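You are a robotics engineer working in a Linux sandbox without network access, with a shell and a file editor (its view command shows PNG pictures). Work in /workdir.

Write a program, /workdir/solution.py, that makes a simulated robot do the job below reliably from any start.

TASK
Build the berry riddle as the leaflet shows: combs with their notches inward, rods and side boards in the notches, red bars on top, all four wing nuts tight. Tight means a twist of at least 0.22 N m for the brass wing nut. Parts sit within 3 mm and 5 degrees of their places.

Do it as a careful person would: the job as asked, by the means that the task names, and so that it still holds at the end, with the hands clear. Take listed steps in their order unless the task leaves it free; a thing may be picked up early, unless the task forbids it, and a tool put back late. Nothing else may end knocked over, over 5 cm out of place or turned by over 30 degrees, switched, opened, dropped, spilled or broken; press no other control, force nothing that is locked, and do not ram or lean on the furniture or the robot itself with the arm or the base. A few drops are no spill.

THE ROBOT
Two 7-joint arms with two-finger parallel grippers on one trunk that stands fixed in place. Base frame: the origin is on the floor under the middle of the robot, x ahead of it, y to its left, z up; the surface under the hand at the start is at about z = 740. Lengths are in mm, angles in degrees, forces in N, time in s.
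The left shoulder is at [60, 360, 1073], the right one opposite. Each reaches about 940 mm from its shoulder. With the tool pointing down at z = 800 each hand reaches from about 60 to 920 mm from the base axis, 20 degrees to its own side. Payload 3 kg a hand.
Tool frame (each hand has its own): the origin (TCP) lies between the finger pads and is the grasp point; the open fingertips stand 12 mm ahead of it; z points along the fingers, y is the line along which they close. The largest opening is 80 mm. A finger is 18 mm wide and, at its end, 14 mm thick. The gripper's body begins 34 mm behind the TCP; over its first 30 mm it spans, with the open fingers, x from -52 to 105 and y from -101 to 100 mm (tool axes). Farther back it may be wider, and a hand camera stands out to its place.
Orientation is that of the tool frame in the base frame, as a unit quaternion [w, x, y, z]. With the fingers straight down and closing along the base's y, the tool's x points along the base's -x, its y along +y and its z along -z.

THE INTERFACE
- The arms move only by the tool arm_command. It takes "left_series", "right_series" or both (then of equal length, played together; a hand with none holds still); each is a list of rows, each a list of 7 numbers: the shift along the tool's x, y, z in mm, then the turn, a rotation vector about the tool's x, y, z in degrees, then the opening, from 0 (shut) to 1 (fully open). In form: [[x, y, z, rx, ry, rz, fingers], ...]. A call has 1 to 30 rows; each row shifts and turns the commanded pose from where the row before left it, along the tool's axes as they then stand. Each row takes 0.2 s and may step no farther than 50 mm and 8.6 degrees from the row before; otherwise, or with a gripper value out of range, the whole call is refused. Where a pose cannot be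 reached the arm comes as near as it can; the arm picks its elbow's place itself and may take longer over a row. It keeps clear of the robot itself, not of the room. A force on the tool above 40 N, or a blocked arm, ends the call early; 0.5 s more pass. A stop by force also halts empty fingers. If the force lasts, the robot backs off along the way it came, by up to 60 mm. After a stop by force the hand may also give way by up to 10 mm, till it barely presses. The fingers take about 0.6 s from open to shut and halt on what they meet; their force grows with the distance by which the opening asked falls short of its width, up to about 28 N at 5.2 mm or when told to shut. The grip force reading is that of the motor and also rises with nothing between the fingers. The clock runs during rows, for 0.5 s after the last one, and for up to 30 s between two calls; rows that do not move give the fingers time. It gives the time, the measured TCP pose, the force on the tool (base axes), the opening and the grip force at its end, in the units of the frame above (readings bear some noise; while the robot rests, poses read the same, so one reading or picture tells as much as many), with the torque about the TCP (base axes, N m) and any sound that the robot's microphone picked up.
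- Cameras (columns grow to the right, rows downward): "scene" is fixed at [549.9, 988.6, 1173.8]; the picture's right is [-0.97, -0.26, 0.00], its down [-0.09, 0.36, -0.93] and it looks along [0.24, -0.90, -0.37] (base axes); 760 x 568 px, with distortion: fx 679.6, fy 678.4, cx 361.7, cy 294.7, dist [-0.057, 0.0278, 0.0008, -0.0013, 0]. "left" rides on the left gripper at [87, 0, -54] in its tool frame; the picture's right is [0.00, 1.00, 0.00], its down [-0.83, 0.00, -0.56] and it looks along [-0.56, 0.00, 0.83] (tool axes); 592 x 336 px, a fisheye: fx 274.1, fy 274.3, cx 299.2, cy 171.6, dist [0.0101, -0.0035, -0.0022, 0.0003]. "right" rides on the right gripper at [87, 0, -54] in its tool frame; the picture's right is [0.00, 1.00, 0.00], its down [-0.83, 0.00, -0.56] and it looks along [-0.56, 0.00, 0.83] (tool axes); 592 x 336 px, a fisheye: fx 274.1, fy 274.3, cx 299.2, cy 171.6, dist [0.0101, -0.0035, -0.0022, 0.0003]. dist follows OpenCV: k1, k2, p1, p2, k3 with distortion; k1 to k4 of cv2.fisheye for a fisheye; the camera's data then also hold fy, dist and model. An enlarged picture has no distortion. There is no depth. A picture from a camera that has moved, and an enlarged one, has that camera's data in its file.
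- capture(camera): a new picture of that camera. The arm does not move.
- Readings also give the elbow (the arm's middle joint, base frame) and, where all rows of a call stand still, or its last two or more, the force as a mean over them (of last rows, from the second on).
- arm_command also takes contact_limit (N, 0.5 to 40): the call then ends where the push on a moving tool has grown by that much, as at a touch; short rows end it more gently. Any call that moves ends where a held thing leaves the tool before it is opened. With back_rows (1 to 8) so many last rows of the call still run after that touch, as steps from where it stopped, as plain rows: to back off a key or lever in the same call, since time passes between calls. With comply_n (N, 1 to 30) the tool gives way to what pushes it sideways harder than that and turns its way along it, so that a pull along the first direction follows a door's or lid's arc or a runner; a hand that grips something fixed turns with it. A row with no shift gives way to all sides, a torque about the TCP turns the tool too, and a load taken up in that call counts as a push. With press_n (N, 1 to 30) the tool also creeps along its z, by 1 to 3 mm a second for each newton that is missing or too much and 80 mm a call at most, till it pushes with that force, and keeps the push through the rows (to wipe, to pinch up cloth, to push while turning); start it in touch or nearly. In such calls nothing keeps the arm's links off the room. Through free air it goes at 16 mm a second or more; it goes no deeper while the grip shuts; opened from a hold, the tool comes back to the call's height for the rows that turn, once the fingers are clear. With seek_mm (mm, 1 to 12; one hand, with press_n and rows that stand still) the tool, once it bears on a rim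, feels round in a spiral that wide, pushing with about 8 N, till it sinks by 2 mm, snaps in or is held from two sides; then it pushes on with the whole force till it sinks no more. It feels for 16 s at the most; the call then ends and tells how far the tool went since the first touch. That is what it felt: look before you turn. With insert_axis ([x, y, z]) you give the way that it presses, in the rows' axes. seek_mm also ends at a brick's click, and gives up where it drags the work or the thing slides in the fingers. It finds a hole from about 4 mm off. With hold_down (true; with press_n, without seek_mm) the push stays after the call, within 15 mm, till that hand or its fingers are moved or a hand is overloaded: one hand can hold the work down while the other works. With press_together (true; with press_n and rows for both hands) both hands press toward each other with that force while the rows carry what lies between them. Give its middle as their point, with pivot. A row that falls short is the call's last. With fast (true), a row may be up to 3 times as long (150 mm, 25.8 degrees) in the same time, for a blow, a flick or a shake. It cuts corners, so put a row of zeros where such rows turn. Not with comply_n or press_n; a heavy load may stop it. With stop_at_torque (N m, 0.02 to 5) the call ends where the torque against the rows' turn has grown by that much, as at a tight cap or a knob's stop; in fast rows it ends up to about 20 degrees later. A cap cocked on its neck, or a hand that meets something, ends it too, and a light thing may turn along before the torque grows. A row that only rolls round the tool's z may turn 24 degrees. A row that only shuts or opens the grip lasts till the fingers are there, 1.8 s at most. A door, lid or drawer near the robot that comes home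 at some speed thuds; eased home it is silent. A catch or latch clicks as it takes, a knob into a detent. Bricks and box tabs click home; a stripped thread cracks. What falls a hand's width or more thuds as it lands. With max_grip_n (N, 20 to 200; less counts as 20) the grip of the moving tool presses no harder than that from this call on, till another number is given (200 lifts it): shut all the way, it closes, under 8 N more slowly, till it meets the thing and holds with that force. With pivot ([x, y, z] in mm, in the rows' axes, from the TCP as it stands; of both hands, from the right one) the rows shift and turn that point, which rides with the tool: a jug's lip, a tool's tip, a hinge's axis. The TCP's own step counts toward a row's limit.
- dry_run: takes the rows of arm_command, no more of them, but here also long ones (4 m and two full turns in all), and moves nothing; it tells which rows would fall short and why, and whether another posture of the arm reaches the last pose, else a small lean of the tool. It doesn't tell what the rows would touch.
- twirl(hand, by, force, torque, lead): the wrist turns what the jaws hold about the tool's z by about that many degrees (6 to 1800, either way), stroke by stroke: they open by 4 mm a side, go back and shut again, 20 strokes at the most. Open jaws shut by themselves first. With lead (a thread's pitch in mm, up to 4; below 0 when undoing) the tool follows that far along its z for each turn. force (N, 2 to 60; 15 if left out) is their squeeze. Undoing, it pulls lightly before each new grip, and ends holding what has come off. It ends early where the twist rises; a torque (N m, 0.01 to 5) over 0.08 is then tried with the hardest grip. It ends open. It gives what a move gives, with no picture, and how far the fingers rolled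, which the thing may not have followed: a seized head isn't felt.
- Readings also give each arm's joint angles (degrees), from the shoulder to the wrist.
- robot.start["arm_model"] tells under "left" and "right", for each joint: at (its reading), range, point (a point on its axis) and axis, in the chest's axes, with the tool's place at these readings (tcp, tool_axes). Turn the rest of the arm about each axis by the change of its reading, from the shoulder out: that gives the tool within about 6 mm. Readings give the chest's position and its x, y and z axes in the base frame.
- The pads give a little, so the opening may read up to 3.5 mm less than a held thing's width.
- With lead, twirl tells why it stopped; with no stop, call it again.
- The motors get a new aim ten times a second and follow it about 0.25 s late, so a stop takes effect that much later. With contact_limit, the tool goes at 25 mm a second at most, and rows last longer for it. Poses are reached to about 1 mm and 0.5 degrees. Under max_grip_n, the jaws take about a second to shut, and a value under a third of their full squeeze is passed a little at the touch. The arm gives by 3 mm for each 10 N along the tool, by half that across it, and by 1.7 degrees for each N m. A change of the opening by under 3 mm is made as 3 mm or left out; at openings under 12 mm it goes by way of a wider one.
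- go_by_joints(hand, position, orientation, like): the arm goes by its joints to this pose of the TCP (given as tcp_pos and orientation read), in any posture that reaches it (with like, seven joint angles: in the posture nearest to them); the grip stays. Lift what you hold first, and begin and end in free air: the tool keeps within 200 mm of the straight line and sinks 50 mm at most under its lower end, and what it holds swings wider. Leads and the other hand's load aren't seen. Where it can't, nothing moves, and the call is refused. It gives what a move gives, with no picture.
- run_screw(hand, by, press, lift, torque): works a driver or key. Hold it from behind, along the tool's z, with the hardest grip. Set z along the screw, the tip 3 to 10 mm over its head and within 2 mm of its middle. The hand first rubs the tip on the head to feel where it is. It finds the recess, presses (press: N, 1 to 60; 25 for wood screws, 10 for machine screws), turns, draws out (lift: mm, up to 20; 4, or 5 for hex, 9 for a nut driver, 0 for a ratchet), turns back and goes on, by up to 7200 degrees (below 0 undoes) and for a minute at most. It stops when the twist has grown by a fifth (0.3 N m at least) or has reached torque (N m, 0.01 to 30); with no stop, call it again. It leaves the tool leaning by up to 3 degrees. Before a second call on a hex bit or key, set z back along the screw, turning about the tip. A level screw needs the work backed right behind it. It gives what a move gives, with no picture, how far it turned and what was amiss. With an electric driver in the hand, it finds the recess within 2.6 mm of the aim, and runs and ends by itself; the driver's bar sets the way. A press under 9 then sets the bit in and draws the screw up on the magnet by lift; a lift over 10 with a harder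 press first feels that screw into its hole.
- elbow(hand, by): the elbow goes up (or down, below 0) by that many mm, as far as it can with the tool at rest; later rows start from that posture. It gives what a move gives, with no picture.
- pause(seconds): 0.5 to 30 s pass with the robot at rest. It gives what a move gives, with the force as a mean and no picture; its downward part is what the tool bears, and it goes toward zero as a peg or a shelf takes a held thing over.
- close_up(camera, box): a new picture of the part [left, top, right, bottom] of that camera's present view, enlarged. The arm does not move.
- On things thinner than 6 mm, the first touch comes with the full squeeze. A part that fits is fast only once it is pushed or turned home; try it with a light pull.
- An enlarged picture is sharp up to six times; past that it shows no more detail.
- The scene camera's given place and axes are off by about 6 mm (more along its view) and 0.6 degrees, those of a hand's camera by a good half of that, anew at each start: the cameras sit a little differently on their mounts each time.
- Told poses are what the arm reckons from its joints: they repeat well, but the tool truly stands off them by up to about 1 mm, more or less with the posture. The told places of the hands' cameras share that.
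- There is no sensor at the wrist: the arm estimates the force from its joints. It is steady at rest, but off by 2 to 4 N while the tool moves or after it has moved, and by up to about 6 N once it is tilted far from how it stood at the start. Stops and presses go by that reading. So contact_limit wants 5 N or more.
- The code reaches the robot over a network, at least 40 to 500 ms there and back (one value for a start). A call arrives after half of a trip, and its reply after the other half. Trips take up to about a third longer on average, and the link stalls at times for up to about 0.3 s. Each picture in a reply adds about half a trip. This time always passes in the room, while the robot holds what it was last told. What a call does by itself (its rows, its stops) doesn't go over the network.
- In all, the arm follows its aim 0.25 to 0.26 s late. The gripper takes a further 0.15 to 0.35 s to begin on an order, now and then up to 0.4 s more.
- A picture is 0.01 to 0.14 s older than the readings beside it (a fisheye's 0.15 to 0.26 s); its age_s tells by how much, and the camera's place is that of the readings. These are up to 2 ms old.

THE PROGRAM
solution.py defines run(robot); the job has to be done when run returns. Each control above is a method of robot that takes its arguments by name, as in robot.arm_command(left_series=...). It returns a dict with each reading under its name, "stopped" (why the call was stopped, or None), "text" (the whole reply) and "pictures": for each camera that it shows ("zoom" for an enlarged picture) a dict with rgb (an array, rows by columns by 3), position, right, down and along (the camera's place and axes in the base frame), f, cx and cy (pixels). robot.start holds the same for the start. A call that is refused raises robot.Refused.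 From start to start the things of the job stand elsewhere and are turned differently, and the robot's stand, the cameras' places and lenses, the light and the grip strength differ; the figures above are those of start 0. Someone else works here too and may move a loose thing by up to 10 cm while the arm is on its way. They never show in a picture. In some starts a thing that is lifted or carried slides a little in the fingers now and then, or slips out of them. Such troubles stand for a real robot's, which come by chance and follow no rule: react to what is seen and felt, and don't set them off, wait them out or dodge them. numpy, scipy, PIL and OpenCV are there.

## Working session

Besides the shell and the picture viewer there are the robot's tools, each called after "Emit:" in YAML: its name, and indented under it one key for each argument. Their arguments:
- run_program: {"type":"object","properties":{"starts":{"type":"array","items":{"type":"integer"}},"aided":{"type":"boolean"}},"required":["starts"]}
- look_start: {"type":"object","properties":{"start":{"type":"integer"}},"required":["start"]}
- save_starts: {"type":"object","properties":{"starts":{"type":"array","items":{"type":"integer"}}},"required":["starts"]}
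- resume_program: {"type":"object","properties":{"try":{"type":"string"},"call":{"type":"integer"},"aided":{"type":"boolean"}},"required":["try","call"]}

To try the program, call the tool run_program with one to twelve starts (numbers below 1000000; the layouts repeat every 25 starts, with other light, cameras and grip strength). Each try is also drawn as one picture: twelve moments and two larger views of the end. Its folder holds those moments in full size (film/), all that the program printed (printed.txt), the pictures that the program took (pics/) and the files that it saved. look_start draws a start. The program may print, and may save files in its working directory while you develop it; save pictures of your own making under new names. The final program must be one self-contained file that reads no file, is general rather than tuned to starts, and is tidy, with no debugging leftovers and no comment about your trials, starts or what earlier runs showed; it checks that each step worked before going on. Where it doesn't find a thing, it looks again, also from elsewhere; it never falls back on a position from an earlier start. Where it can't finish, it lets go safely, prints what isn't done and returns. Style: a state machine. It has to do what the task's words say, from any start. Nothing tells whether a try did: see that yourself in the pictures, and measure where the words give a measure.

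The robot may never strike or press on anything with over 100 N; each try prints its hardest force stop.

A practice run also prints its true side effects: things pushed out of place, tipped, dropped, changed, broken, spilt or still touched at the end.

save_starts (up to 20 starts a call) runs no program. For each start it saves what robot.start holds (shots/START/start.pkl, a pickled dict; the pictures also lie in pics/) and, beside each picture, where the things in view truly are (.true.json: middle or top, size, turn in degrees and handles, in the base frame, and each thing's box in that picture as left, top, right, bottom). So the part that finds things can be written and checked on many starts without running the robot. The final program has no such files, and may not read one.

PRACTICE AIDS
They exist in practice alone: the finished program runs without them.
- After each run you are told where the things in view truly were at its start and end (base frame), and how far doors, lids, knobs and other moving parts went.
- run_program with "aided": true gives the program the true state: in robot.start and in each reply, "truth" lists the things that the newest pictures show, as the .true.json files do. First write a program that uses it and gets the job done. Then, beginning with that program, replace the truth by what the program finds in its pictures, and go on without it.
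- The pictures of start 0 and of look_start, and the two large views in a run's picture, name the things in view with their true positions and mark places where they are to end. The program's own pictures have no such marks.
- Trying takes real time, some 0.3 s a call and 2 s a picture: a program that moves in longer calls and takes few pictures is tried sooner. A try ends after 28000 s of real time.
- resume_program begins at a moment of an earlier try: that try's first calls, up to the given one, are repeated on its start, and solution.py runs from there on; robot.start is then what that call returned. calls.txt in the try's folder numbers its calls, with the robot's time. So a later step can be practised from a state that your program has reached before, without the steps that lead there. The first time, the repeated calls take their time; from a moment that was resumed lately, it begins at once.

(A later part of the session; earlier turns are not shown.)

```bash
cd /workdir && cat src/00_head.py src/10_geometry.py src/20_shapes.py
```

```text
"""Builds the berry riddle."""
import collections
import contextlib
import dataclasses
import enum
import functools
import itertools
import math

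import cv2
import numpy as np
from scipy import ndimage
from scipy.spatial import KDTree
from scipy.spatial.transform import Rotation


# ---------------------------------------------------------------- geometry

X, Y, Z = np.eye(3)


def frame(position=(0, 0, 0), turn=None):
    """A rigid pose as a 4 x 4 matrix."""
    pose = np.eye(4)
    pose[:3, 3] = position
    if turn is not None:
        pose[:3, :3] = turn
    return pose


def rotation(vector):
    """The matrix of a rotation vector in degrees."""
    return cv2.Rodrigues(np.radians(np.array(vector, float)))[0]


def rotation_vector(turn):
    return Rotation.from_matrix(turn[:3, :3]).as_rotvec(degrees=True)


def shift(x=0.0, y=0.0, z=0.0):
    return frame((x, y, z))


def spin(x=0.0, y=0.0, z=0.0):
    return frame(turn=rotation((x, y, z)))


def offset(six):
    """A pose from three shifts and a rotation vector."""
    return frame(six[:3], rotation(six[3:]))


def difference(a, b):
    """Shift and rotation vector that lead from pose a to pose b, in the axes of a."""
    step = inverse(a) @ b
    return np.r_[step[:3, 3], rotation_vector(step)]


def inverse(pose):
    return frame(-pose[:3, :3].T @ pose[:3, 3], pose[:3, :3].T)


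def apply(pose, points):
    return np.asarray(points, float) @ pose[:3, :3].T + pose[:3, 3]


def flat_pose(x, y, z, yaw):
    return frame((x, y, z), rotation((0, 0, yaw)))


def raised(pose, by):
    return shift(z=by) @ pose


def at_height(pose, z):
    return raised(pose, z - pose[2, 3])


def unrolled(pose):
    """The pose turned about its x axis till its y axis is level."""
    across = unit(np.cross(Z, pose[:3, 0]))
    across *= math.copysign(1, across @ pose[:3, 1])
    return frame(pose[:3, 3], np.c_[pose[:3, 0], across, np.cross(pose[:3, 0], across)])


def roll_of(pose):
    return math.degrees(math.atan2(pose[2, 1], pose[2, 2]))


def yaw_of(pose):
    return math.degrees(math.atan2(pose[1, 0], pose[0, 0]))


def tilt_of(pose):
    return math.degrees(math.acos(np.clip(pose[2, 2], -1, 1)))


def wrap(angle, period=360.0):
    return (angle + period / 2) % period - period / 2


def unit(vector):
    vector = np.asarray(vector, float)
    return vector / np.maximum(np.linalg.norm(vector, axis=-1, keepdims=True), 1e-9)


def distance(a, b):
    """Distance between the origins of two poses."""
    return float(np.linalg.norm(a[:3, 3] - b[:3, 3]))


def box(x0, x1, y0, y1, z0, z1):
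    return np.array([[min(x0, x1), min(y0, y1), min(z0, z1)], [max(x0, x1), max(y0, y1), max(z0, z1)]], float)


def corners(boxes):
    """The eight corners of a box, or of each of several."""
    boxes = np.reshape(boxes, (-1, 2, 3))
    return np.concatenate([boxes[:, ends, [0, 1, 2]] for ends in itertools.product((0, 1), repeat=3)])


def skin(boxes, spacing):
    """Points on the outer faces of a set of boxes."""
    points = []
    for low, high in boxes:
        lines = [np.linspace(a, b, 1 + math.ceil((b - a) / spacing)) for a, b in zip(low, high)]
        points.append(np.stack(np.meshgrid(*lines), -1).reshape(-1, 3))
    points = np.unique(np.concatenate(points).round(2), axis=0)
    return points[box_distance(points, boxes) > -0.1]


def rays_blocked(eye, points, boxes):
    """Which of the sight lines from the eye to the points pass through a box."""
    step = points - eye
    step = 1 / np.where(np.abs(step) < 1e-9, 1e-9, step)[:, None]
    low, high = (boxes[:, 0] - eye) * step, (boxes[:, 1] - eye) * step
    enter, leave = np.minimum(low, high).max(2), np.maximum(low, high).min(2)
    return ((enter < leave) & (enter < 1) & (leave > 0)).any(1)


def box_distance(points, boxes):
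    """Distance from each point to the nearest box, below zero inside one."""
    x, y, z = (np.maximum(boxes[:, 0, i, None] - points[:, i], points[:, i] - boxes[:, 1, i, None]) for i in range(3))
    outside = np.sqrt(np.maximum(x, 0) ** 2 + np.maximum(y, 0) ** 2 + np.maximum(z, 0) ** 2)
    return (outside + np.minimum(np.maximum(np.maximum(x, y), z), 0)).min(0)


# ---------------------------------------------------------------- the parts
# Each part's frame lies in the middle of its underside (a rod's on its axis), x along it, z up.

TABLE_Z, RACK_HEIGHT = 740.0, 12.0
BASE_TOP, STUD_TOP = 32.0, 90.0
STUD_X, STUD_Y, STUD_RADIUS = 118.0, 83.0, 3.0
STUD_PLACES = [(STUD_X * s, STUD_Y * t) for s in (-1, 1) for t in (-1, 1)]
COMB_HEIGHT, BAR_HEIGHT, HOLE_RADIUS = 20.0, 26.0, 4.0
NOTCH_FLOOR, NOTCH_BACK = 8.0, -6.0
ROD_NOTCHES = [17.0 * i for i in range(-3, 4)]
BOARD_NOTCHES = [-66.0, 66.0]
ROD_NOTCH_HALF, BOARD_NOTCH_HALF = 6.5, 4.5
ROD_HALF, ROD_RADIUS = 123.5, 6.0
BOARD_HEIGHT, TENON_HEIGHT = 38.0, 12.0
HUB_RADIUS, HUB_HEIGHT, BORE_RADIUS = 8.25, 10.0, 3.3


class Shape:
    """The edges that a camera sees of a part, and the boxes that fill it."""

    def __init__(self, name, colour, spacing, creases=True):
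        self.name, self.colour, self.spacing, self.creases = name, colour, spacing, creases
        self.edges = np.zeros((0, 4, 3))   # point, tangent and the normals of the two faces
        self.rounds = np.zeros((0, 7))     # point on a cylinder's axis, the axis, the radius
        self.boxes = np.zeros((0, 2, 3))
        self.cores = np.zeros((0, 2, 3))   # what hides the part's own edges

    def skin(self):
        return skin(self.boxes, 6.0)

    def spine(self):
        """Points along the middle of the shape, from end to end."""
        low, high = self.skin.min(0), self.skin.max(0)
        return (low + high) / 2 + np.outer(np.linspace(low[0], high[0], 21), X)

    def rolled(self, roll):
        """A turn about the spine."""
        return shift(*self.spine[10]) @ spin(x=roll) @ shift(*-self.spine[10])

    def lying(self, place, roll):
        """The pose on the table at a place, rolled over by so much."""
        pose = flat_pose(*place[:3, 3], yaw_of(place)) @ self.rolled(roll)
        return raised(pose, TABLE_Z - apply(pose, self.skin)[:, 2].min())

    def along(self, a, b):
        a, b = np.array(a, float), np.array(b, float)
        count = max(2, round(np.linalg.norm(b - a) / self.spacing))
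        return a + np.outer((np.arange(count) + 1) / (count + 1), b - a), unit(b - a)

    def add_edges(self, *columns):
        self.edges = np.concatenate([self.edges, np.stack(np.broadcast_arrays(*columns), axis=1)])

    def line(self, a, b, face, other_face):
        self.add_edges(*self.along(a, b), unit(face), unit(other_face))

    def ring(self, centre, face, radius, inner=False, count=28):
        angle = np.linspace(0, 2 * np.pi, count, endpoint=False)
        u = unit(np.cross(face, Y + 0.1 * X))
        out = np.outer(np.cos(angle), u) + np.outer(np.sin(angle), np.cross(face, u))
        self.add_edges(centre + radius * out, np.cross(face, out), face, face if inner else out)

    def cylinder(self, a, b, radius):
        points, axis = self.along(a, b)
        self.rounds = np.concatenate([self.rounds, [[*p, *axis, radius] for p in points]])

    def solid(self, block, core=None):
        self.boxes = np.concatenate([self.boxes, [block]])
        core = block + [[0.35], [-0.35]] if core is None else core
        self.cores = np.concatenate([self.cores, [core]])

    def block_edges(self, block, skip=()):
        """The twelve edges of a box, but for those between the pairs of faces in skip."""
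        for i, j, k in ((0, 1, 2), (0, 2, 1), (1, 2, 0)):
            for side_i in (0, 1):
                for side_j in (0, 1):
                    if "-+"[side_i] + "xyz"[i] + "-+"[side_j] + "xyz"[j] in skip:
                        continue
                    ends = block.copy()
                    ends[:, i], ends[:, j] = block[side_i, i], block[side_j, j]
                    self.line(*ends, np.eye(3)[i] * (2 * side_i - 1), np.eye(3)[j] * (2 * side_j - 1))

    def outline(self, eye):
        """Points and tangents of the edges that face the eye, and for those on the outline the way out."""
        points, tangents, face, other = self.edges.transpose(1, 0, 2)
        sight = unit(eye - points)
        a, b = (face * sight).sum(1), (other * sight).sum(1)
        outward = (face + other) * (np.minimum(a, b) < 0)[:, None]
        keep = np.maximum(a, b) > 0.08 if self.creases else a * b < 0
        found = [(points[keep], tangents[keep], outward[keep])]
        centres, axes, radius = self.rounds[:, :3], self.rounds[:, 3:6], self.rounds[:, 6:]
        to_eye = eye - centres
        to_eye -= axes * (to_eye * axes).sum(1, keepdims=True)
        cos = np.minimum(radius / np.maximum(np.linalg.norm(to_eye, axis=1, keepdims=True), 1e-6), 1)
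        for side in (-1, 1):
            out = unit(to_eye) * cos + side * np.cross(axes, unit(to_eye)) * np.sqrt(1 - cos ** 2)
            keep = cos[:, 0] < 0.7
            found.append(((centres + radius * out)[keep], axes[keep], out[keep]))
        points, tangents, outward = (np.concatenate(column) for column in zip(*found))
        seen = ~rays_blocked(eye, points, self.cores)
        return points[seen], tangents[seen], outward[seen]


def make_studs(places, name="stud", colour=None, spacing=0.7):
    shape = Shape(name, colour, spacing)
    for x, y in places:
        shape.cylinder((x, y, BASE_TOP + 2), (x, y, STUD_TOP - 1), STUD_RADIUS)
        shape.ring((x, y, STUD_TOP), Z, 2.0, inner=True)
        shape.solid(box(x - 3, x + 3, y - 3, y + 3, BASE_TOP, STUD_TOP),
                    box(x - 1.8, x + 1.8, y - 1.8, y + 1.8, BASE_TOP, STUD_TOP - 1.5))
    return shape


def make_base():
    shape = make_studs(STUD_PLACES, "base", "wood", 3.0)
    shape.block_edges(box(-130, 130, -96, 96, 4, BASE_TOP))
    for s in (-1, 1):
        shape.solid(box(106 * s, 130 * s, -96, 96, 0, BASE_TOP))
        shape.solid(box(-107, 107, 82 * s, 96 * s, 0, BASE_TOP))
        shape.line((106 * s, -82, BASE_TOP), (106 * s, 82, BASE_TOP), Z, -s * X)
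        shape.line((-106, 82 * s, BASE_TOP), (106, 82 * s, BASE_TOP), Z, -s * Y)
    shape.solid(box(-128, 128, -94, 94, 0, 3))
    return shape


def make_bar():
    shape = Shape("bar", "red", 2.0)
    shape.solid(box(-96, 96, -12, 12, 0, BAR_HEIGHT))
    shape.block_edges(shape.boxes[0])
    for s in (-1, 1):
        shape.ring((STUD_Y * s, 0, BAR_HEIGHT), Z, HOLE_RADIUS, inner=True)
    return shape


def make_comb():
    """The notches open toward +y."""
    shape = Shape("comb", "brown", 2.0)
    top = COMB_HEIGHT
    shape.block_edges(box(-96, 96, -12, 12, 0, top), skip=("+y+z",))
    shape.solid(box(-96, 96, -12, 12, 0, NOTCH_FLOOR))
    shape.solid(box(-96, 96, -12, NOTCH_BACK, 0, top))
    notches = sorted([(x - ROD_NOTCH_HALF, x + ROD_NOTCH_HALF) for x in ROD_NOTCHES]
                     + [(x - BOARD_NOTCH_HALF, x + BOARD_NOTCH_HALF) for x in BOARD_NOTCHES])
    for a, b in notches:
        shape.line((a, NOTCH_BACK, top), (b, NOTCH_BACK, top), Z, Y)
        shape.line((a, 12, NOTCH_FLOOR), (b, 12, NOTCH_FLOOR), Z, Y)
        shape.line((a, NOTCH_BACK, top), (a, 12, top), Z, X)
        shape.line((b, NOTCH_BACK, top), (b, 12, top), Z, -X)
    for a, b in np.reshape([-96, *np.ravel(notches), 96], (-1, 2)):
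        shape.solid(box(a, b, -12, 12, 0, top))
        shape.line((a, 12, top), (b, 12, top), Z, Y)
    for s in (-1, 1):
        shape.ring((STUD_Y * s, 0, top), Z, HOLE_RADIUS, inner=True)
    return shape


def make_rod():
    shape = Shape("rod", "wood", 1.5, creases=False)
    shape.cylinder((1 - ROD_HALF, 0, 0), (ROD_HALF - 1, 0, 0), ROD_RADIUS)
    shape.solid(box(-ROD_HALF, ROD_HALF, -6, 6, -6, 6), box(-123, 123, -3.8, 3.8, -3.8, 3.8))
    for s in (-1, 1):
        shape.ring((ROD_HALF * s, 0, 0), s * X, ROD_RADIUS - 1.2, count=56)
    return shape


def make_board():
    shape = Shape("board", "wood", 1.5)
    profile = [(ROD_HALF, 0), (ROD_HALF, TENON_HEIGHT), (105.25, TENON_HEIGHT), (105.25, BOARD_HEIGHT)]
    profile += [(-x, z) for x, z in profile[::-1]]
    corners = np.array([(x, 0, z) for x, z in profile], float)
    faces = [unit(np.cross(Y, b - a)) for a, b in zip(corners, np.roll(corners, -1, 0))]
    for i, face in enumerate(faces):
        for s in (-1, 1):
            shape.line(corners[i] + 4 * s * Y, corners[(i + 1) % len(corners)] + 4 * s * Y, face, s * Y)
        if np.cross(faces[i - 1], face) @ Y < -0.5:
            for _ in range(3):
                shape.line(corners[i] - 4 * Y, corners[i] + 4 * Y, faces[i - 1], face)
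    shape.solid(box(-ROD_HALF, ROD_HALF, -4, 4, 0, TENON_HEIGHT))
    shape.solid(box(-105.25, 105.25, -4, 4, 0, BOARD_HEIGHT))
    return shape


def make_nut():
    shape = Shape("nut", "brass", 1.0)
    shape.ring((0, 0, HUB_HEIGHT), Z, HUB_RADIUS)
    shape.ring((0, 0, HUB_HEIGHT), Z, BORE_RADIUS, inner=True)
    shape.ring((0, 0, 0), -Z, HUB_RADIUS)
    shape.cylinder((0, 0, 0), (0, 0, HUB_HEIGHT), HUB_RADIUS)
    shape.solid(box(-8.2, 8.2, -8.2, 8.2, 0, HUB_HEIGHT), box(-5.6, 5.6, -5.6, 5.6, 0.3, HUB_HEIGHT - 0.3))
    for s in (-1, 1):
        wing = [(9, 3), (17.6, 13), (17.9, 16), (16.6, 19), (14, 20), (11, 20), (8.5, 18.5), (6, 11)]
        for (xa, za), (xb, zb) in zip(wing, wing[1:]):
            for t in (-1, 1):
                shape.line((xa * s, 1.8 * t, za), (xb * s, 1.8 * t, zb), ((zb - za) * s, 0, xa - xb), t * Y)
        shape.solid(box(6 * s, 18 * s, -2, 2, 3, 20), box(9 * s, 16 * s, -1.6, 1.6, 12, 18.3))
        shape.solid(box(6 * s, 12 * s, -2, 2, 3, 12), box(7 * s, 11.5 * s, -1.6, 1.6, 6.6, 12))
    return shape


def finger_boxes(gap):
    """In the tool's frame."""
    blocks = np.array([box(-9, 9, 0, 14.2, -7, 12.2), box(-9, 9, 6, 17.5, -11, -7), box(-9, 9, 8, 20.5, -15, -11),
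                       box(-11, 11, 11, 27, -34, -15)]) + gap / 2 * Y
    return np.concatenate([blocks, blocks[:, ::-1] * -Y + blocks * (X + Z)])


# The gripper's body, the camera and the wrist, in the tool's frame.
HAND = np.array([box(-23, 23, -101, 101, -62, -34), box(-35, 35, -103, 103, -140, -62), box(-52, -20, -18, 18, -95, -46),
                 box(30, 72, -6, 6, -95, -58), box(68, 106, -14, 14, -82, -36), box(-65, 65, -65, 65, -330, -140)])
BASE, BAR, COMB, ROD, BOARD, NUT = make_base(), make_bar(), make_comb(), make_rod(), make_board(), make_nut()
STUD = make_studs([(0, 0)])
```

```bash
cd /workdir && cat src/60_plan.py
```

```text
# ---------------------------------------------------------------- planning

@dataclasses.dataclass
class Grip:
    width: float        # between the pads
    heights: tuple      # of the TCP over the pivot
    offsets: tuple      # of the TCP from the part's middle toward the camera; the first is the best
    pitches: tuple = (0,)
    turns: tuple = (0,)
    cost: float = 0.0   # a grip that costs is only for moving a part on the table
    rolls: tuple = (0,)  # of the part, when it lies right for this grip
    pivot: float = 0.0  # the height in the part's frame about which it is rolled

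    def ways(self):
        return itertools.product([self], self.rolls, (0, 180), self.turns, self.offsets, self.pitches, self.heights)

    def grasp(self, roll, turn, off, pitch, height):
        """The tool in the part's frame. A pitched tool keeps its pads over the same point, and its tips as high."""
        sin, cos = math.sin(math.radians(pitch)), math.cos(math.radians(pitch))
        tool = tool_pose(8 * sin - off, 0, height - 12.2 * (1 - cos) + 6 * abs(sin), 0, pitch)
        return shift(z=self.pivot) @ spin(x=-roll) @ spin(z=turn) @ tool


STRAY_OFFSETS = (45, 55, 35, 65, 20, 0, -20, -45, -65, 80)
GRIPS = {
    COMB: [Grip(24, (15, 20.5), (34, 25.5, 42.5, 51, 17, 0, -17, -34, -42.5, -51, 59.5, 76, -76), (0, 12, -10)),
           Grip(20, (5, 10), STRAY_OFFSETS, (0, -10, 12), cost=25, rolls=(90, -90), pivot=10),
           Grip(24, (5, 10), STRAY_OFFSETS, (0, -10, 12), cost=25, rolls=(180,), pivot=10)],
    BAR: [Grip(24, (17, 20.5), (34, 25, 42, 12, 0, 50, -12, -25, -36, -45, 60, 78, -60, -78), (0, 12, -10)),
          Grip(26, (5, 10, 16), STRAY_OFFSETS, (0, -10, 12), cost=25, rolls=(90, -90), pivot=13),
          Grip(24, (6, 16), STRAY_OFFSETS, (0, -10, 12), cost=25, pivot=13)],
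    ROD: [Grip(12, (8.2,), (38, 30, 46, 22, 54, 62, 76, 90), (0, -10)),
          Grip(12, (8.2, 10.2), STRAY_OFFSETS, (0, -10, 12), cost=25)],
    BOARD: [Grip(8, (33.5, 37), (38, 30, 46, 22, 54, 12, 0, 70, 85)),
            Grip(38, (7, 9.2, 11), STRAY_OFFSETS, (0, -10, 12), cost=25, rolls=(90, -90), pivot=19),
            Grip(8, (15, 21), STRAY_OFFSETS, (0, -10, 12), cost=25, rolls=(0, 180), pivot=19)],
    NUT: [Grip(16.5, (13.6,), (0,), (0, -10, 12, -15, 30, 44), (0, -22, 22)),
          Grip(16.5, (16.5,), (0,), (0, -10, 12, -15, 30), (0, -22, 22), cost=25),
          Grip(35.8, (18,), (0,), (0, -15, 25, 44), (90,), cost=25),
          Grip(35.8, (5.5, 7.2, 8.8), (0,), (0, -15, -24, 25, 40, 48), (90,), cost=25,
               rolls=(60, -60, 90, -90, 122, -122, 150, -150, 180), pivot=15)],
}
WALL_GRIP = Grip(14, (BASE_TOP - 3,), (0, -8, -16, 5), (0, -6, -12, 15))
ORDER = (COMB, ROD, BOARD, BAR, NUT)
ENTRY = {COMB: STUD_TOP - BASE_TOP, BAR: STUD_TOP - BASE_TOP - COMB_HEIGHT, ROD: COMB_HEIGHT - NOTCH_FLOOR,
         BOARD: COMB_HEIGHT - NOTCH_FLOOR, NUT: STUD_TOP - BASE_TOP - COMB_HEIGHT - BAR_HEIGHT}
WAYS_ROUND = {COMB: (0,), BAR: (0, 180), ROD: (0, 180), BOARD: (0, 180), NUT: tuple(range(0, 360, 30))}
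PLAY = np.array([1.3, 1.3, 0, 0, 0, 0.7])   # of a part in its seat
RELEASE_GAP = 8.0
LEAST_ROOM = 1.2


@dataclasses.dataclass(eq=False)
class Seat:
    shape: Shape
    place: np.ndarray   # in the base's frame
    part: Part = None
    tight: bool = False


def make_seats():
    """The places of the parts, in the order of the leaflet. Every other rod goes first, to leave the fingers room."""
    floor, top = BASE_TOP + NOTCH_FLOOR, BASE_TOP + COMB_HEIGHT
    return ([Seat(COMB, flat_pose(STUD_X * s, 0, BASE_TOP, 90 * s)) for s in (-1, 1)]
            + [Seat(ROD, shift(0, y, floor + ROD_RADIUS)) for y in ROD_NOTCHES[::2] + ROD_NOTCHES[1::2]]
            + [Seat(BOARD, shift(0, y, floor)) for y in BOARD_NOTCHES]
            + [Seat(BAR, flat_pose(STUD_X * s, 0, top, 90 * s)) for s in (-1, 1)]
            + [Seat(NUT, shift(x, y, top + BAR_HEIGHT)) for x, y in STUD_PLACES])


@dataclasses.dataclass
class Move:
    """How a part gets to a seat, or to a place on the table."""
    cost: float
    arm: Arm
    part: Part
    grasp: np.ndarray   # the tool in the part's frame
    grip: Grip
    gap: float          # of the open fingers
    roll: float = 0.0   # with which the part is set down
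    goal: np.ndarray = None
    seat: Seat = None
    short: float = 0.0  # how far above its seat the part has to be let go
    onward: "Move" = None  # the move of the other hand, which takes the part over

    @property
    def tool(self):
        """Where the hand takes hold. The fingers shut level, and square a part that leans."""
        return unrolled(self.part.pose @ self.grasp)

    @property
    def lifted(self):
        """Where the hand has the part clear of everything, even if it slopes."""
        return at_height(self.tool, TRAVEL_Z + 130 * abs(self.part.pose[2, 0]))


class Room:
    """How far the hand, at some pose, stays from a set of points and from the table."""

    def __init__(self, tool, points):
        points = apply(inverse(tool), points[points[:, 2] > tool[2, 3] - 22])
        x, y, z = np.abs(points.T)
        self.beside_fingers = points[(x < 18) & (y < 70)]
        self.body = box_distance(points[(points[:, 2] < -26) & (x < 115) & (y < 112)], HAND).min(initial=8)
        if min(apply(tool, corners(HAND))[:, 2].min() - 8, apply(tool, [[5, 0, 12.2], [-5, 0, 12.2]])[:, 2].min()) < TABLE_Z + 0.5:
            self.body = -1

    def at(self, gap):
        return min(self.body, box_distance(self.beside_fingers, finger_boxes(gap)).min(initial=8))


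def centred(held, grasp):
    """A part's pose in the tool's frame once the fingers have pushed it to their middle and squared it."""
    miss = difference(grasp, inverse(held))
    return inverse(grasp @ offset(miss * [1, 0, 1, 0, 1, 0]))


def within_play(place, pose):
    return place @ offset(np.clip(difference(place, pose), -PLAY, PLAY))


def around(points, pose, radius):
    return points[np.linalg.norm(points[:, :2] - pose[:2, 3], axis=1) < radius]


def apart(a, b):
    return box_distance(apply(inverse(a.pose), b.points), a.shape.boxes).min()


class Bench:
    """What is known of the table, and the planning of moves on it."""

    def __init__(self, arms):
        self.arms, self.seats = arms, make_seats()
        self.base, self.loose = None, []
        self.site = None               # where the base is to stand while the riddle is built
        self.free = None               # the cells on which nothing fixed stands
        self.fixed = np.zeros((0, 3))  # points of the rack and the leaflet

    @property
    def built(self):
        return [self.base] + [seat.part for seat in self.seats if seat.part]

    @property
    def riddle(self):
        """The built parts that sit squarely on the base."""
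        return [part for part in self.built if part.shape is not NUT]

    @property
    def parts(self):
        return self.built + self.loose

    def others(self, part):
        return [other for other in self.parts if other is not part]

    def neighbours(self, parts):
        return [other for other in self.loose if other not in parts and any(apart(part, other) < 40 for part in parts)]

    def solids(self, but=None):
        return [other.solid for other in self.others(but)]

    def points(self, parts):
        return np.concatenate([self.fixed] + [part.points for part in parts])

    def set_base(self, pose):
        change, self.base.pose = pose @ inverse(self.base.pose), pose
        for part in self.built[1:]:
            part.pose = change @ part.pose

    def build_in(self, part, seat):
        self.loose.remove(part)
        seat.part = part

    def seat_of(self, part):
        return next(seat for seat in self.seats if seat.part is part)

    def place_of(self, seat, like=None):
        """Where a seat is now, turned the way round that is most like a pose. Rods and boards go by the combs."""
        pose = self.base.pose @ seat.place
        position, yaw = pose[:3, 3], yaw_of(pose)
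        if seat.shape in (ROD, BOARD):
            notches = [apply(comb.part.pose @ inverse(comb.place) @ seat.place, [np.sign(comb.place[0, 3]) * STUD_X, 0, 0])
                       for comb in self.seats[:2]]
            position[:2], yaw = np.mean(notches, axis=0)[:2], math.degrees(math.atan2(*(notches[1] - notches[0])[1::-1]))
        way = 0 if like is None else min(WAYS_ROUND[seat.shape], key=lambda way: abs(wrap(yaw + way - yaw_of(like))))
        return flat_pose(*position, yaw + way)

    def open_combs(self):
        """The combs on the base, as long as no bar covers them."""
        covered = any(seat.part for seat in self.seats if seat.shape is BAR)
        return [seat.part for seat in self.seats[:2] if seat.part and not covered]

    def open_seats(self):
        """The seats of the leaflet's steps so far, but for those that a later part covers."""
        filled = {seat.shape for seat in self.seats if seat.part}
        due = [seat.shape for seat in self.next_seats()]
        shapes = [shape for shape, cover in ((COMB, ROD), (ROD, BAR), (BOARD, BAR), (BAR, NUT)) if cover not in filled]
        return [seat for seat in self.seats if seat.shape in shapes and (seat.shape in filled or seat.shape in due)]

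    def take_in(self, survey):
        clutter = survey.clutter(self.parts)
        self.free = survey.table & ~clutter & ~survey.leaflet
        wall = survey.leaflet & ~ndimage.binary_erosion(survey.leaflet)
        self.fixed = np.concatenate([GRID[clutter] + CLUTTER_HEIGHT * Z]
                                    + [GRID[wall][::3] + height * Z for height in range(10, 200, 20)])

    def next_seats(self):
        """The empty seats of the leaflet's present step."""
        empty = [seat for seat in self.seats if not seat.part]
        return [seat for seat in empty if seat.shape is empty[0].shape][:1 if empty and empty[0].shape is ROD else None]

    def missing(self):
        """How many of the parts of each shape are not accounted for."""
        lacking = collections.Counter(seat.shape for seat in self.seats if not seat.part)
        return lacking - collections.Counter(part.shape for part in self.loose)

    def built_before(self, shape):
        """The riddle on its site, as it will be when the parts of this shape are due."""
        return [Part(BASE, self.site)] + [Part(seat.shape, self.site @ seat.place) for seat in self.seats
                                          if ORDER.index(seat.shape) < ORDER.index(shape)]

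    def picks(self, part, points):
        """The ways to take hold of a part, the best first."""
        own, points, found = part.points, around(points, part.pose, 260), []
        grips = [grip for grip in GRIPS[part.shape] if part.astray or not grip.cost or part.shape is NUT]
        for grip, roll, flip, turn, off, pitch, height in (way for grip in grips for way in grip.ways()):
            if abs(wrap(roll_of(part.pose) - roll)) > (50 if roll == 0 or part.shape is not NUT else 20):
                continue
            move = Move(0, None, part, grip.grasp(roll, flip + turn, off, pitch, height), grip, 0, roll)
            tool, lifted = move.tool, move.lifted
            slacks = [min(arm.slack(tool), arm.slack(lifted)) for arm in self.arms]
            if max(slacks) < 4 or (pitch and Room(tool, own).body < 3):
                continue
            room, width = Room(tool, points), grip.width + 36 * abs((part.pose @ move.grasp)[2, 1])
            space, margin = max((min(room.at(width + 2 * margin), margin), margin) for margin in (1.5, 2, 3, 4.5, 6))
            if space < LEAST_ROOM:
                continue
            cost = (grip.cost + 0.25 * abs(off - grip.offsets[0]) + 0.6 * abs(pitch) + 0.4 * abs(turn - grip.turns[0])
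                    + abs(height - grip.heights[0]) + 40 / space + width - grip.width)
            found += [dataclasses.replace(move, cost=cost + 60 / slack, arm=arm, gap=width + 2 * margin)
                      for arm, slack in zip(self.arms, slacks) if slack >= 4]
        return sorted(found, key=lambda move: move.cost)

    def put(self, move, goal, points, seat=None):
        """The move with this goal, if the hand can get there."""
        shape, tool = move.part.shape, goal @ move.grasp
        slack = min(move.arm.slack(tool), move.arm.slack(at_height(tool, TRAVEL_Z + 45)))
        if slack < 4:
            return None
        cost = move.cost + 60 / slack + abs(move.arm.roll(tool) - move.arm.roll(move.tool)) / 40
        for short in (0, 11.5, 13) if seat and shape is ROD else (0,):
            space = Room(raised(tool, short), points).at(move.grip.width + RELEASE_GAP)
            if space >= LEAST_ROOM:
                return dataclasses.replace(move, cost=cost + 10 / space + 3 * short, goal=goal, seat=seat, short=short)
        return None

    def suits(self, move, seat, tool):
        """Whether the grasp allows the work at the seat."""
        if move.grip.cost:
            return False
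        if seat.shape is NUT:
            return tool[2, 2] < -0.95 and move.arm.slack(tool_pose(*tool[:2, 3], TRAVEL_Z)) > 15
        return abs(move.grasp[0, 3]) < 56

    def into(self, picks, seat, base, points):
        """The best of the picks by which the part can be put into a seat."""
        best = None
        for move in picks:
            if best and move.cost > best.cost:
                break
            for way in WAYS_ROUND[seat.shape]:
                goal = base @ seat.place @ spin(z=way)
                option = self.suits(move, seat, goal @ move.grasp) and self.put(move, goal, points, seat)
                if option and (not best or option.cost < best.cost):
                    best = option
        return best

    def plan_build(self, seats):
        """The best direct move of a loose part into one of these seats."""
        moves = []
        for part in self.loose:
            if part.shape is seats[0].shape:
                points = self.points(self.others(part))
                picks = self.picks(part, points)
                moves += [self.into(picks, seat, self.base.pose, points) for seat in seats]
        return min(filter(None, moves), key=lambda move: move.cost, default=None)

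    def serves(self, part, seat, others):
        """Whether a part can be taken from where it lies to a seat, when its turn has come."""
        later = [other for other in others if ORDER.index(other.shape) >= ORDER.index(part.shape)]
        points = self.points(self.built_before(part.shape) + later)
        return self.into(self.picks(part, points)[:30], seat, self.site, points) is not None

    def hinders(self, part, others):
        """Whether a part would keep the hand from one of the others that is due before it."""
        for other in others:
            if ORDER.index(other.shape) < ORDER.index(part.shape) and len(around(other.points, part.pose, 150)):
                rest = [each for each in others if each is not other]
                if apart(part, other) < 45 and not self.picks(other, self.points(rest + [part])):
                    return True
        return False

    def free_spots(self, part, keep_clear):
        """Poses on the table with room round them, first the roomy ones that are near and not at the table's edge."""
        shape, free = part.shape, self.free.copy()
        for other in [*self.others(part), *keep_clear]:
            if other.shape is BASE:
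                cv2.fillConvexPoly(free.view(np.uint8), cv2.convexHull(np.c_[cells(other.points)[::-1]].astype(np.int32)), 0)
            free[cells(other.points)] = False
        space, edge = ndimage.distance_transform_edt(free) * CELL, GRID[self.free, 0].min()
        outline, spots = shape.skin[shape.skin[:, 2] < shape.skin[:, 2].min() + 4][::3], []
        for place in GRID[::5, ::6][space[::5, ::6] > 20]:
            for yaw in range(0, 180, 30 if shape is NUT else 90):
                pose = flat_pose(*place[:2], TABLE_Z + ROD_RADIUS * (shape is ROD), yaw)
                points = apply(pose, outline)
                least = space[cells(points)].min()
                if least > 15 and distance(pose, part.pose) > 25:
                    way = distance(pose, part.pose) + 0.5 * distance(pose, self.site)
                    spots.append((way + 6 * max(0, 40 - least) + 50 * max(0, 25 - least) + 3 * max(0, edge + 90 - place[0]), pose))
        return [pose for _, pose in sorted(spots, key=lambda spot: spot[0])]

    def plan_park(self, part, seat=None, keep_clear=(), picks=None):
        """A move to a free place on the table; if a seat is given, to one from which the part can go there."""
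        shape, points = part.shape, self.points(self.others(part))
        picks, loose = self.picks(part, points) if picks is None else picks, [other for other in self.loose if other is not part]
        picks = [move for arm in self.arms for move in [move for move in picks if move.arm is arm][:6]]
        stretch = 0 if shape is NUT else 60
        builders = [arm for arm in self.arms if not seat or arm.slack(tool_pose(*(self.site @ seat.place)[:2, 3], TRAVEL_Z)) > -stretch]
        tried, effort = [], 0
        for place in self.free_spots(part, keep_clear) if picks else []:
            tool = tool_pose(*place[:3, 3])
            if (not any(arm.slack(tool) > -stretch for arm in builders) or not any(move.arm.slack(tool) > -stretch for move in picks)
                    or shape is not NUT and any(alike(place, other) for other in tried[-300:])):
                continue
            tried.append(place)
            near = around(points, place, 215)
            moves = [self.put(move, shape.lying(place @ spin(z=way), move.roll), near) for move in picks for way in (0, 180)]
            move = min(filter(None, moves), key=lambda move: move.cost, default=None)
            if move:
                parked, effort = Part(shape, shape.lying(move.goal, 0)), effort + (1 if shape is NUT else 5)
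                if not seat or move.roll or self.serves(parked, seat, loose) and not self.hinders(parked, loose):
                    return move
            if effort > 400:
                break
        return None

    def plan_righting(self, part):
        """A toppled nut is turned by the wrist as far as the table allows; a longer part takes both hands."""
        picks = [move for move in self.picks(part, self.points(self.others(part))) if move.roll]
        if part.shape is not NUT:
            return next(filter(None, map(self.plan_hand_over, picks[:12])), None)
        roll, turned = roll_of(part.pose), []
        for move, turn in itertools.product(picks, (100, 90, 82, 74, 66)):
            rest = roll - np.clip(roll, -turn, turn)
            if Room(NUT.lying(part.pose, rest) @ move.grasp, np.zeros((0, 3))).body > 0:
                turned.append(dataclasses.replace(move, roll=rest, cost=move.cost + 2 * abs(rest)))
        return self.plan_park(part, picks=sorted(turned, key=lambda move: move.cost))

    def plan_hand_over(self, move):
        """The other hand takes the far end, from a quarter turn nearer to the part's top, and sets it down."""
        taker = next(arm for arm in self.arms if arm is not move.arm)
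        roll, turn = move.roll - math.copysign(90, move.roll), 0 if move.grasp[0, 0] > 0 else 180
        grip = next(grip for grip in GRIPS[move.part.shape] if roll in grip.rolls)
        for off in (45, 55, 65):
            grasp = grip.grasp(roll, turn, off, 0, grip.heights[0])
            if box_distance(apply(inverse(grasp) @ move.grasp, skin(HAND, 10)), HAND).min() > 7:
                onward = self.plan_park(move.part, picks=[Move(0, taker, move.part, grasp, grip, grip.width + 16, roll)])
                return onward and dataclasses.replace(move, onward=onward)
        return None

    def seats_by_need(self, part):
        """The empty seats of this part's kind, first those that the fewest of the other loose parts can go to."""
        rest = [other for other in self.loose if other is not part and other.shape is part.shape]
        seats = [seat for seat in self.seats if seat.shape is part.shape and not seat.part]
        if part.shape is not NUT:
            return seats[:1]
        return sorted(seats, key=lambda seat: sum(self.serves(other, seat, []) for other in rest))

    def base_sweep(self, site):
        """The base along its way to a site; it turns toward the end, when it has left its neighbours."""
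        start, way = self.base.pose, []
        for share in np.linspace(0, 1, 13):
            turn = wrap(yaw_of(site) - yaw_of(start)) * share ** 2
            way.append(Part(BASE, flat_pose(*(start[:2, 3] + share * (site[:2, 3] - start[:2, 3])), start[2, 3], yaw_of(start) + turn)))
        return way

    def in_the_way(self, site):
        """The loose parts that the base would touch on its way to a site, and whether it would touch the rack."""
        outline = np.array([box(-130, 130, -96, 96, -20, 100)])
        backs = [inverse(base.pose) for base in self.base_sweep(site)]

        def touched(points):
            gaps = [box_distance(apply(back, points), outline).min(initial=99) for back in backs]
            return min(gaps) < min(6.0, gaps[0] - 1.0) or gaps[0] < -4

        return [part for part in self.loose if touched(part.points)], touched(self.fixed)

    def choose_site(self):
        """Near the table's edge, in the middle, where each arm reaches the studs on its side."""
        x = GRID[self.free & (np.abs(GRID[..., 1]) < 150), 0].min() + 96 + 13
        yaw = 90 + 180 * round((yaw_of(self.base.pose) - 90) / 180)

        def trouble(site):
            parts, rack = self.in_the_way(site)
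            return 100 * rack + 3 * len(parts) + abs(site[1, 3]) / 30

        self.site = min((flat_pose(x, y, TABLE_Z, yaw) for y in range(-50, 51, 5)), key=trouble)

    def plan_drag(self):
        """A hold on the base's near wall or, where the build is in the way of that, on a comb or a bar."""
        base, moves = self.base, []
        wall = shift(y=-89 * np.sign(base.pose[0, 1]))
        holds = [(abs(off) / 4 + abs(pitch) / 2, wall @ spin(z=flip) @ tool_pose(-off, 0, height, 0, pitch), WALL_GRIP, 28)
                 for _, _, flip, _, off, pitch, height in WALL_GRIP.ways()]
        points = self.points(self.others(base))
        holds = [(cost + 20 / space, grasp, grip, gap) for cost, grasp, grip, gap in holds
                 if (space := min(Room(base.pose @ grasp, points).at(gap), Room(base.pose @ grasp, base.points).body)) > 3]
        holds += [(50 + move.cost, inverse(base.pose) @ move.tool, move.grip, move.gap) for part in self.built
                  if part.shape in (COMB, BAR) for move in self.picks(part, self.points(self.others(part)))]
        for arm, (cost, grasp, grip, gap) in itertools.product(self.arms, holds):
            slack = min(arm.slack(pose @ grasp) for pose in (base.pose, self.site, raised(base.pose, TRAVEL_Z - TABLE_Z)))
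            if slack > 2:
                moves.append(Move(cost + 60 / slack, arm, base, grasp, grip, gap, goal=self.site))
        return min(moves, key=lambda move: move.cost, default=None)
```

```bash
cd /workdir && sed -n 1,330p src/70_states.py
```

```text
# ---------------------------------------------------------------- the job

class State(enum.Enum):
    CALIBRATE = enum.auto()
    SURVEY = enum.auto()
    SEARCH = enum.auto()
    CHOOSE = enum.auto()
    DRAW_BASE = enum.auto()
    PICK = enum.auto()
    HAND_OVER = enum.auto()
    PARK = enum.auto()
    APPROACH = enum.auto()
    AIM = enum.auto()
    ENTER = enum.auto()
    SEAT = enum.auto()
    CHECK = enum.auto()
    TIGHTEN = enum.auto()
    RECOVER = enum.auto()
    FINISH = enum.auto()


LOOK_Z, SEARCH_Z = TABLE_Z + 175, TABLE_Z + 230
MEETING = (680, 0, TRAVEL_Z + 20)   # where the hands pass a part over
MOST_SETBACKS, MOST_PARKINGS = 30, 30
GOOD_FIT = 0.5

# How far a part may lie from where it is thought to be: along its x, y, z and about them.
ON_TABLE = {BASE: [8, 8, 1, 0.2, 0.2, 2], COMB: [8, 5, 1, 0.3, 0.3, 2], BAR: [8, 5, 1, 0.3, 0.3, 2],
            BOARD: [14, 5, 1, 0.5, 0.3, 2], ROD: [16, 5, 5, 0, 2, 2], NUT: [5, 5, 1, 1, 1, 20]}
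# The same for a carried part, in the tool's axes.
IN_HAND = {COMB: [8, 1, 5, 1, 5, 0.5], BAR: [8, 1, 5, 1, 5, 0.5], BOARD: [8, 0.6, 5, 1, 5, 0.4],
           ROD: [8, 0.6, 5, 0, 5, 0.4], NUT: [2.5, 0.6, 3, 2, 10, 25]}
# Where the aim goes at each further attempt at a seat, along the tool's x and y.
FEELERS = [(0, 0), (0, 0), (1, 0), (-1, 0), (0, 0.7), (0, -0.7), (0, 0)]

PLAIN_TIP, PITCH = 5.5, 1.0   # a nut slides so far on to its stud before the thread takes it
TURNING_Z = TABLE_Z + 95.2    # the fingers hold the hub all the way down, and stay clear of the bar
WING_GAP = 47.0               # the open fingers pass round the wings
TIGHT = 0.33                  # N m: the 0.22 that is asked, and half as much again


class Job:
    def __init__(self, robot):
        readings, corrections = dict(robot.start), {"left": np.eye(4), "right": np.eye(4)}
        self.refused = robot.Refused
        self.arms = [Arm(robot, name, readings, corrections) for name in corrections]
        self.arm = self.arms[0]   # the one over the table
        self.bench = Bench(self.arms)
        self.uncalibrated = list(self.arms)
        self.move = None          # the move under way
        self.held = None          # the carried part in the tool's frame
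        self.origin = None        # where it was taken from
        self.attempts = 0         # at the present seat
        self.setbacks = 0
        self.surveys = 0          # since the last part was built in
        self.parkings = 0
        self.unsure = False       # of where the loose parts lie
        self.riddle_seen = True   # at the last look for it
        self.mishap = None        # where the hand was at the last setback
        self.unseen = []          # the parts that the last survey did not find again
        self.overview = None      # the survey, while parts are being searched for
        self.places = []          # where to search, along the table

    def step(self, state):
        try:
            return getattr(self, state.name.lower())()
        except (Setback, self.refused) as setback:
            print(f"{state.name}: {setback}")
            self.setbacks += 1
            if state is State.FINISH:
                return None
            if self.setbacks > MOST_SETBACKS:
                return State.FINISH
            return State.CHOOSE if isinstance(setback, Misjudged) else State.RECOVER

    # ------------------------------------------------------------ helpers

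    def use(self, arm):
        """Only one hand is over the table at a time."""
        for other in self.arms:
            if other is not arm and distance(other.aim, other.home) > 20:
                other.travel(other.home, rest=0, tolerance=150)
        if arm and self.held is None and arm.wound_up():
            arm.unwind()
        self.arm = arm
        return arm

    def refit(self, part, views, reach):
        if part is self.bench.base:
            self.refit_riddle(views)
            return
        others, before = self.bench.solids(part), part.pose
        found = reconsider(views, part.shape, locate(views, part.shape, before, reach, others), others)
        if found.support < GOOD_FIT or found.points < 20:
            raise Setback(f"the {part.shape.name} is not where it was")
        part.pose = found.pose
        if np.linalg.norm(difference(before, found.pose)[3:]) > 40:
            raise Misjudged(f"the {part.shape.name} lies otherwise than it seemed to")

    def riddle_points(self):
        return apply(self.bench.base.pose, corners(box(-130, 130, -96, 96, BASE_TOP, STUD_TOP)))

    def hover(self, place, z, yaw, back, aside):
        """Takes the camera over a place, or so far off, as nearly as the arm reaches."""
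        arm, pose = self.arm, tool_pose(*place[:2, 3], z, yaw) @ shift(28 + back, aside)
        poses = [arm.nearer(pose, by) for by in range(0, 300, 10)]
        arm.travel(next((pose for pose in poses if arm.slack(pose) > 5), pose), tolerance=60)

    def overlook(self, yaw, back=0.0, aside=0.0):
        """A picture of the whole riddle."""
        self.hover(self.bench.base.pose, LOOK_Z, yaw, back, aside)
        return self.arm.look(self.riddle_points())

    def refit_riddle(self, views):
        """All that is built as one piece, then the combs, which have some play on their studs."""
        bench = self.bench
        others = [part.solid for part in bench.parts if part not in bench.riddle]
        found = locate(views, joined(bench.riddle), bench.base.pose, ON_TABLE[BASE], others)
        self.riddle_seen = found.support > GOOD_FIT and found.points > 60
        if not self.riddle_seen:
            raise Setback("the riddle is not where it was")
        bench.set_base(found.pose)
        for comb in bench.open_combs():
            found = refine(views, COMB, comb.pose, comb.pose, [0.7, 0.7, 0.02, 0, 0, 0.3], bench.solids(comb))
            if found.support > GOOD_FIT:
                comb.pose = within_play(bench.place_of(bench.seat_of(comb)), found.pose)

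    def watch_neighbours(self, view, centre):
        """Someone may have moved one of the things that lie near."""
        for part in self.bench.loose:
            if part is not self.move.part and len(around(part.points, centre, 130)):
                share = colour_share([view], "table", (part.shape.cores, part.pose), self.bench.solids(part))
                if share is not None and share > 0.6:
                    raise Setback(f"a {part.shape.name} has been moved")

    def measure_held(self, view):
        """Finds where the carried part is in the fingers, down which it may have slid; tells whether it is seen there."""
        part, found = self.move.part, Fit(None)
        for slide, widen in [(slide, 1) for slide in (0, 7, 14, 21)] + [(0, [3, 1, 3, 1, 3, 1])]:
            if found.support < 0.7:
                reach = reach_in(self.held, np.multiply(IN_HAND[part.shape], widen))
                other = fit([view], part.shape, view.tool @ shift(z=slide) @ self.held, reach)
                found = other if other.support > found.support + 0.05 and other.points > 20 else found
        if found.support < (0.3 if part.shape is NUT else 0.45):
            return False
        part.pose = unrolled(found.pose) if part.shape is ROD else found.pose
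        self.held = inverse(view.tool) @ part.pose
        return True

    def demand_held(self, view):
        if not self.measure_held(view):
            raise Setback(f"the {self.move.part.shape.name} is not seen in the fingers")

    def held_points(self):
        """The stretch of the carried part that the hand's camera can see."""
        points = apply(self.held, self.move.part.shape.skin)
        return apply(self.arm.pose, points[(points[:, 0] > -20) & (points[:, 0] < 115)])

    def seat_pose(self):
        """Where the carried part is to end, the way round that it is carried."""
        return self.bench.place_of(self.move.seat, self.move.goal)

    def tool_for(self, goal):
        """The tool's pose that brings the carried part to a goal."""
        return goal @ inverse(self.held)

    def setting_down(self, goal):
        """The same on the table, which the fingers have to clear; a slight tilt in them rights itself there."""
        tool, planned = self.tool_for(goal), goal @ self.move.grasp
        lean = math.radians(np.linalg.norm(difference(planned, tool)[3:]))
        if lean * self.move.part.shape.spine[-1, 0] < 4 or self.arm.slack(tool) < 2:
            tool = frame(tool[:3, 3], planned[:3, :3])
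        return raised(tool, max(0.0, TABLE_Z - apply(tool, corners(finger_boxes(self.arm.gap)))[:, 2].min()))

    def let_go(self):
        arm = self.arm
        arm.open(arm.gap + RELEASE_GAP + 1)
        self.held = None
        arm.demand(arm.go(raised(arm.aim, 24), stride=8, rest=0))

    # ------------------------------------------------------------ looking round

    def calibrate(self):
        """Finds how a hand's camera sits, by looking at the base from several sides."""
        arm, bench = self.use(self.uncalibrated[0]), self.bench
        for x, y in ((720, 60), (700, 250), (620, -60)):
            arm.travel(tool_pose(x, y * arm.side, TABLE_Z + 290), gap=FULL_GAP)
            views = [arm.look(corners(box(560, 1000, -230, 230, TABLE_Z, TABLE_Z)))]
            found = Survey(views).find({BASE: 1}, [])
            if found:
                break
        else:
            raise Setback("the base is not seen")
        bench.base = found[0]
        centre = shift(min(bench.base.pose[0, 3], 820), np.clip(bench.base.pose[1, 3], -30, 30), TABLE_Z)
        for x, y, z, yaw, pitch in ((-80, 80, 260, 75, 0), (-70, 60, 170, 0, 0), (-60, 110, 210, -90, 0), (-30, 110, 190, -170, 20)):
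            arm.travel(centre @ tool_pose(x, y * arm.side, z, yaw * arm.side, pitch))
            views.append(arm.look(self.riddle_points()))
        fits = [fit([view], BASE, bench.base.pose, [14, 14, 7, 2, 2, 2]) for view in views]
        if min(found.support for found in fits) < GOOD_FIT:
            raise Setback("the base is not seen well from all sides")
        bench.base.pose, error = calibrate_camera(views, BASE, flat_pose(*bench.base.pose[:2, 3], TABLE_Z, yaw_of(bench.base.pose)), fits)
        if error > 1.5:
            raise Setback("the views of the base do not agree")
        self.uncalibrated.pop(0)
        return State.CALIBRATE if self.uncalibrated else State.SURVEY

    def survey(self):
        """Looks over the whole table; each further survey in a row does so from other places."""
        bench, views = self.bench, []
        x, y, z = ((690, 0, 330), (650, 50, 290), (720, -40, 360))[self.surveys % 3]
        self.surveys, self.unsure = self.surveys + 1, False
        for arm in sorted(self.arms, key=lambda arm: arm is not self.arm):
            self.use(arm)
            for ahead, middle in ((45, 110), (-45, 380)):
                arm.travel(tool_pose(x + ahead * arm.side, (middle + y) * arm.side, TABLE_Z + z), gap=FULL_GAP)
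                views.append(arm.look(corners(box(540, 1000, middle - 230, middle + 230, TABLE_Z, TABLE_Z)) * [1, arm.side, 1]))
        self.overview, earlier, bench.loose = Survey(views), bench.loose + self.unseen, []
        found = seek(views, joined(bench.riddle), bench.base.pose)
        if found.support > GOOD_FIT and (len(bench.built) == 1 or distance(found.pose, bench.base.pose) > 2):
            bench.set_base(found.pose)
        bench.loose = self.overview.find(bench.missing(), bench.built, earlier)
        self.unseen = [part for part in earlier if part.shape in bench.missing()
                       and not any(alike(part.pose, other.pose) for other in bench.loose)]
        self.places = [] if self.mishap is None else [np.clip(self.mishap[1, 3], -500, 500)]
        if self.surveys > 1:
            self.places += [0, 280, -280, 500, -500]
        return self.look_further()

    def search(self):
        """Looks closely at one stretch of the table, from four sides, for the parts that the survey has not found."""
        bench, y, views = self.bench, self.places.pop(0), []
        arm = self.use(self.arms[int(y < 0)])
        for back, aside in ((-40, 80), (80, 50), (80, -50), (-40, -80)):
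            self.hover(shift(755, y), SEARCH_Z, 0, back, aside)
            views.append(arm.look(corners(box(580, 930, y - 190, y + 190, TABLE_Z, TABLE_Z + 30))))
        for shape in bench.missing().elements():
            bench.loose += Search(views, shape, bench.parts, self.overview.inner & ~self.overview.leaflet).find()
        return self.look_further()

    def look_further(self):
        """The search goes on while a part is missing, unless a fallen one may be hiding it."""
        bench = self.bench
        lacking = bench.missing() and not (self.surveys < 3 and any(part.astray for part in bench.loose))
        if lacking and self.places:
            return State.SEARCH
        bench.take_in(self.overview)
        self.overview = None
        return State.SURVEY if lacking and self.surveys < 2 else State.CHOOSE

    def lies_home(self, part, seat, views):
        """Whether the views show a part at its seat rather than riding on something; its pose follows what they show."""
        place, others = self.bench.place_of(seat, part.pose), self.bench.solids(part)
        home = refine(views, part.shape, part.pose, place, [1, 0.7, 0.05, 0.2, 0.02, 0.3], others)
        if home.support < 0.75 and (seat.part or home.support > GOOD_FIT):
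            free = fit(views, part.shape, raised(place, 7), [4, 2, 7, 2, 3, 1], others=others)
            ends = part.shape.boxes[:, 1, 0].max() * np.array([X, -X])
            if free.support > home.support + 0.08:
                if (np.abs(apply(inverse(place) @ free.pose, ends) - ends) > [3, 2.5, 4.5]).any():
                    return False
                home.support = free.support
        part.pose = within_play(place, home.pose)
        return home.support > GOOD_FIT

    def check(self):
        """Looks the riddle over from two sides, and notes which seats are filled."""
        bench, yaw = self.bench, heading(self.use(self.arm).aim)
        yaw += 90 * self.surveys - wrap(yaw - yaw_of(bench.base.pose), 90)
        views = [self.overlook(yaw, 30 * side, 55 * side) for side in (-1, 1)]
        self.refit_riddle(views)
        for seat in bench.open_seats():
            if seat.part or self.unsure:
                part = seat.part or Part(seat.shape, bench.place_of(seat))
                home = self.lies_home(part, seat, views)
                if seat.part and not home:
                    print(f"CHECK: a {seat.shape.name} does not lie home")
                    self.setbacks, self.unsure = self.setbacks + 1, True
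                seat.part = part if home else None
        for seat in bench.next_seats():
            if seat.shape is NUT and self.unsure:   # one may have slipped on to its stud
                found = fit_on_stud(views, raised(bench.place_of(seat), ENTRY[NUT] - PLAIN_TIP))
                seat.part = Part(NUT, found.pose) if found.support > 0.6 else None
        return State.SURVEY if self.unsure and bench.next_seats() else State.CHOOSE

    def choose(self):
        """Plans the next move."""
        bench = self.bench
        if bench.site is None:
            bench.choose_site()
        strays = sorted((part for part in bench.loose if part.astray), key=lambda part: -part.points[:, 2].max())
        if strays:
            return self.rescue(strays)
        way = difference(bench.site, bench.base.pose)
        if np.linalg.norm(way[:2]) > (10 if len(bench.built) == 1 else 25) or abs(way[5]) > 8:
            return self.clear_way()
        seats = bench.next_seats()
        for seat in bench.seats:
            if seat.shape is NUT and seat.part and not seat.tight:
                arm = max(self.arms, key=lambda arm: arm.slack(tool_pose(*seat.part.pose[:3, 3])) + 20 * (arm is self.arm))
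                self.move = Move(0, arm, seat.part, None, GRIPS[NUT][0], WING_GAP, seat=seat)
                return State.TIGHTEN
        if not seats:
            return State.FINISH
        self.move = bench.plan_build(seats)
        if self.move:
            return State.PICK
        due = [part for part in bench.loose if part.shape is seats[0].shape]
        return self.park_one([(part, seats[0]) for part in due] + [(part, None) for part in bench.neighbours(due)])

    def rescue(self, strays):
        """What has toppled, or rides on something, is put right before all else."""
        self.unsure, self.mishap = True, strays[0].pose
        self.move = self.bench.plan_righting(strays[0]) if self.parkings < MOST_PARKINGS else None
        if self.move:
            self.parkings += 1
            return State.PICK
        return self.park_one([(part, None) for part in strays + self.bench.neighbours(strays)])

    def clear_way(self):
        """The far studs are out of reach where the base stands, so it is drawn nearer; what is in its way goes aside first."""
        bench = self.bench
        bench.choose_site()
        blockers, _ = bench.in_the_way(bench.site)
        finished = bench.points(bench.built_before(NUT))
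        blockers += [part for part in bench.loose if part.shape is NUT and part not in blockers and not bench.picks(part, finished)]
        if blockers:
            return self.park_one([(part, None) for part in sorted(blockers, key=lambda part: part.shape is not NUT)],
                                 bench.base_sweep(bench.site))
        self.move = bench.plan_drag()
        if not self.move and len(bench.built) > 1:
```

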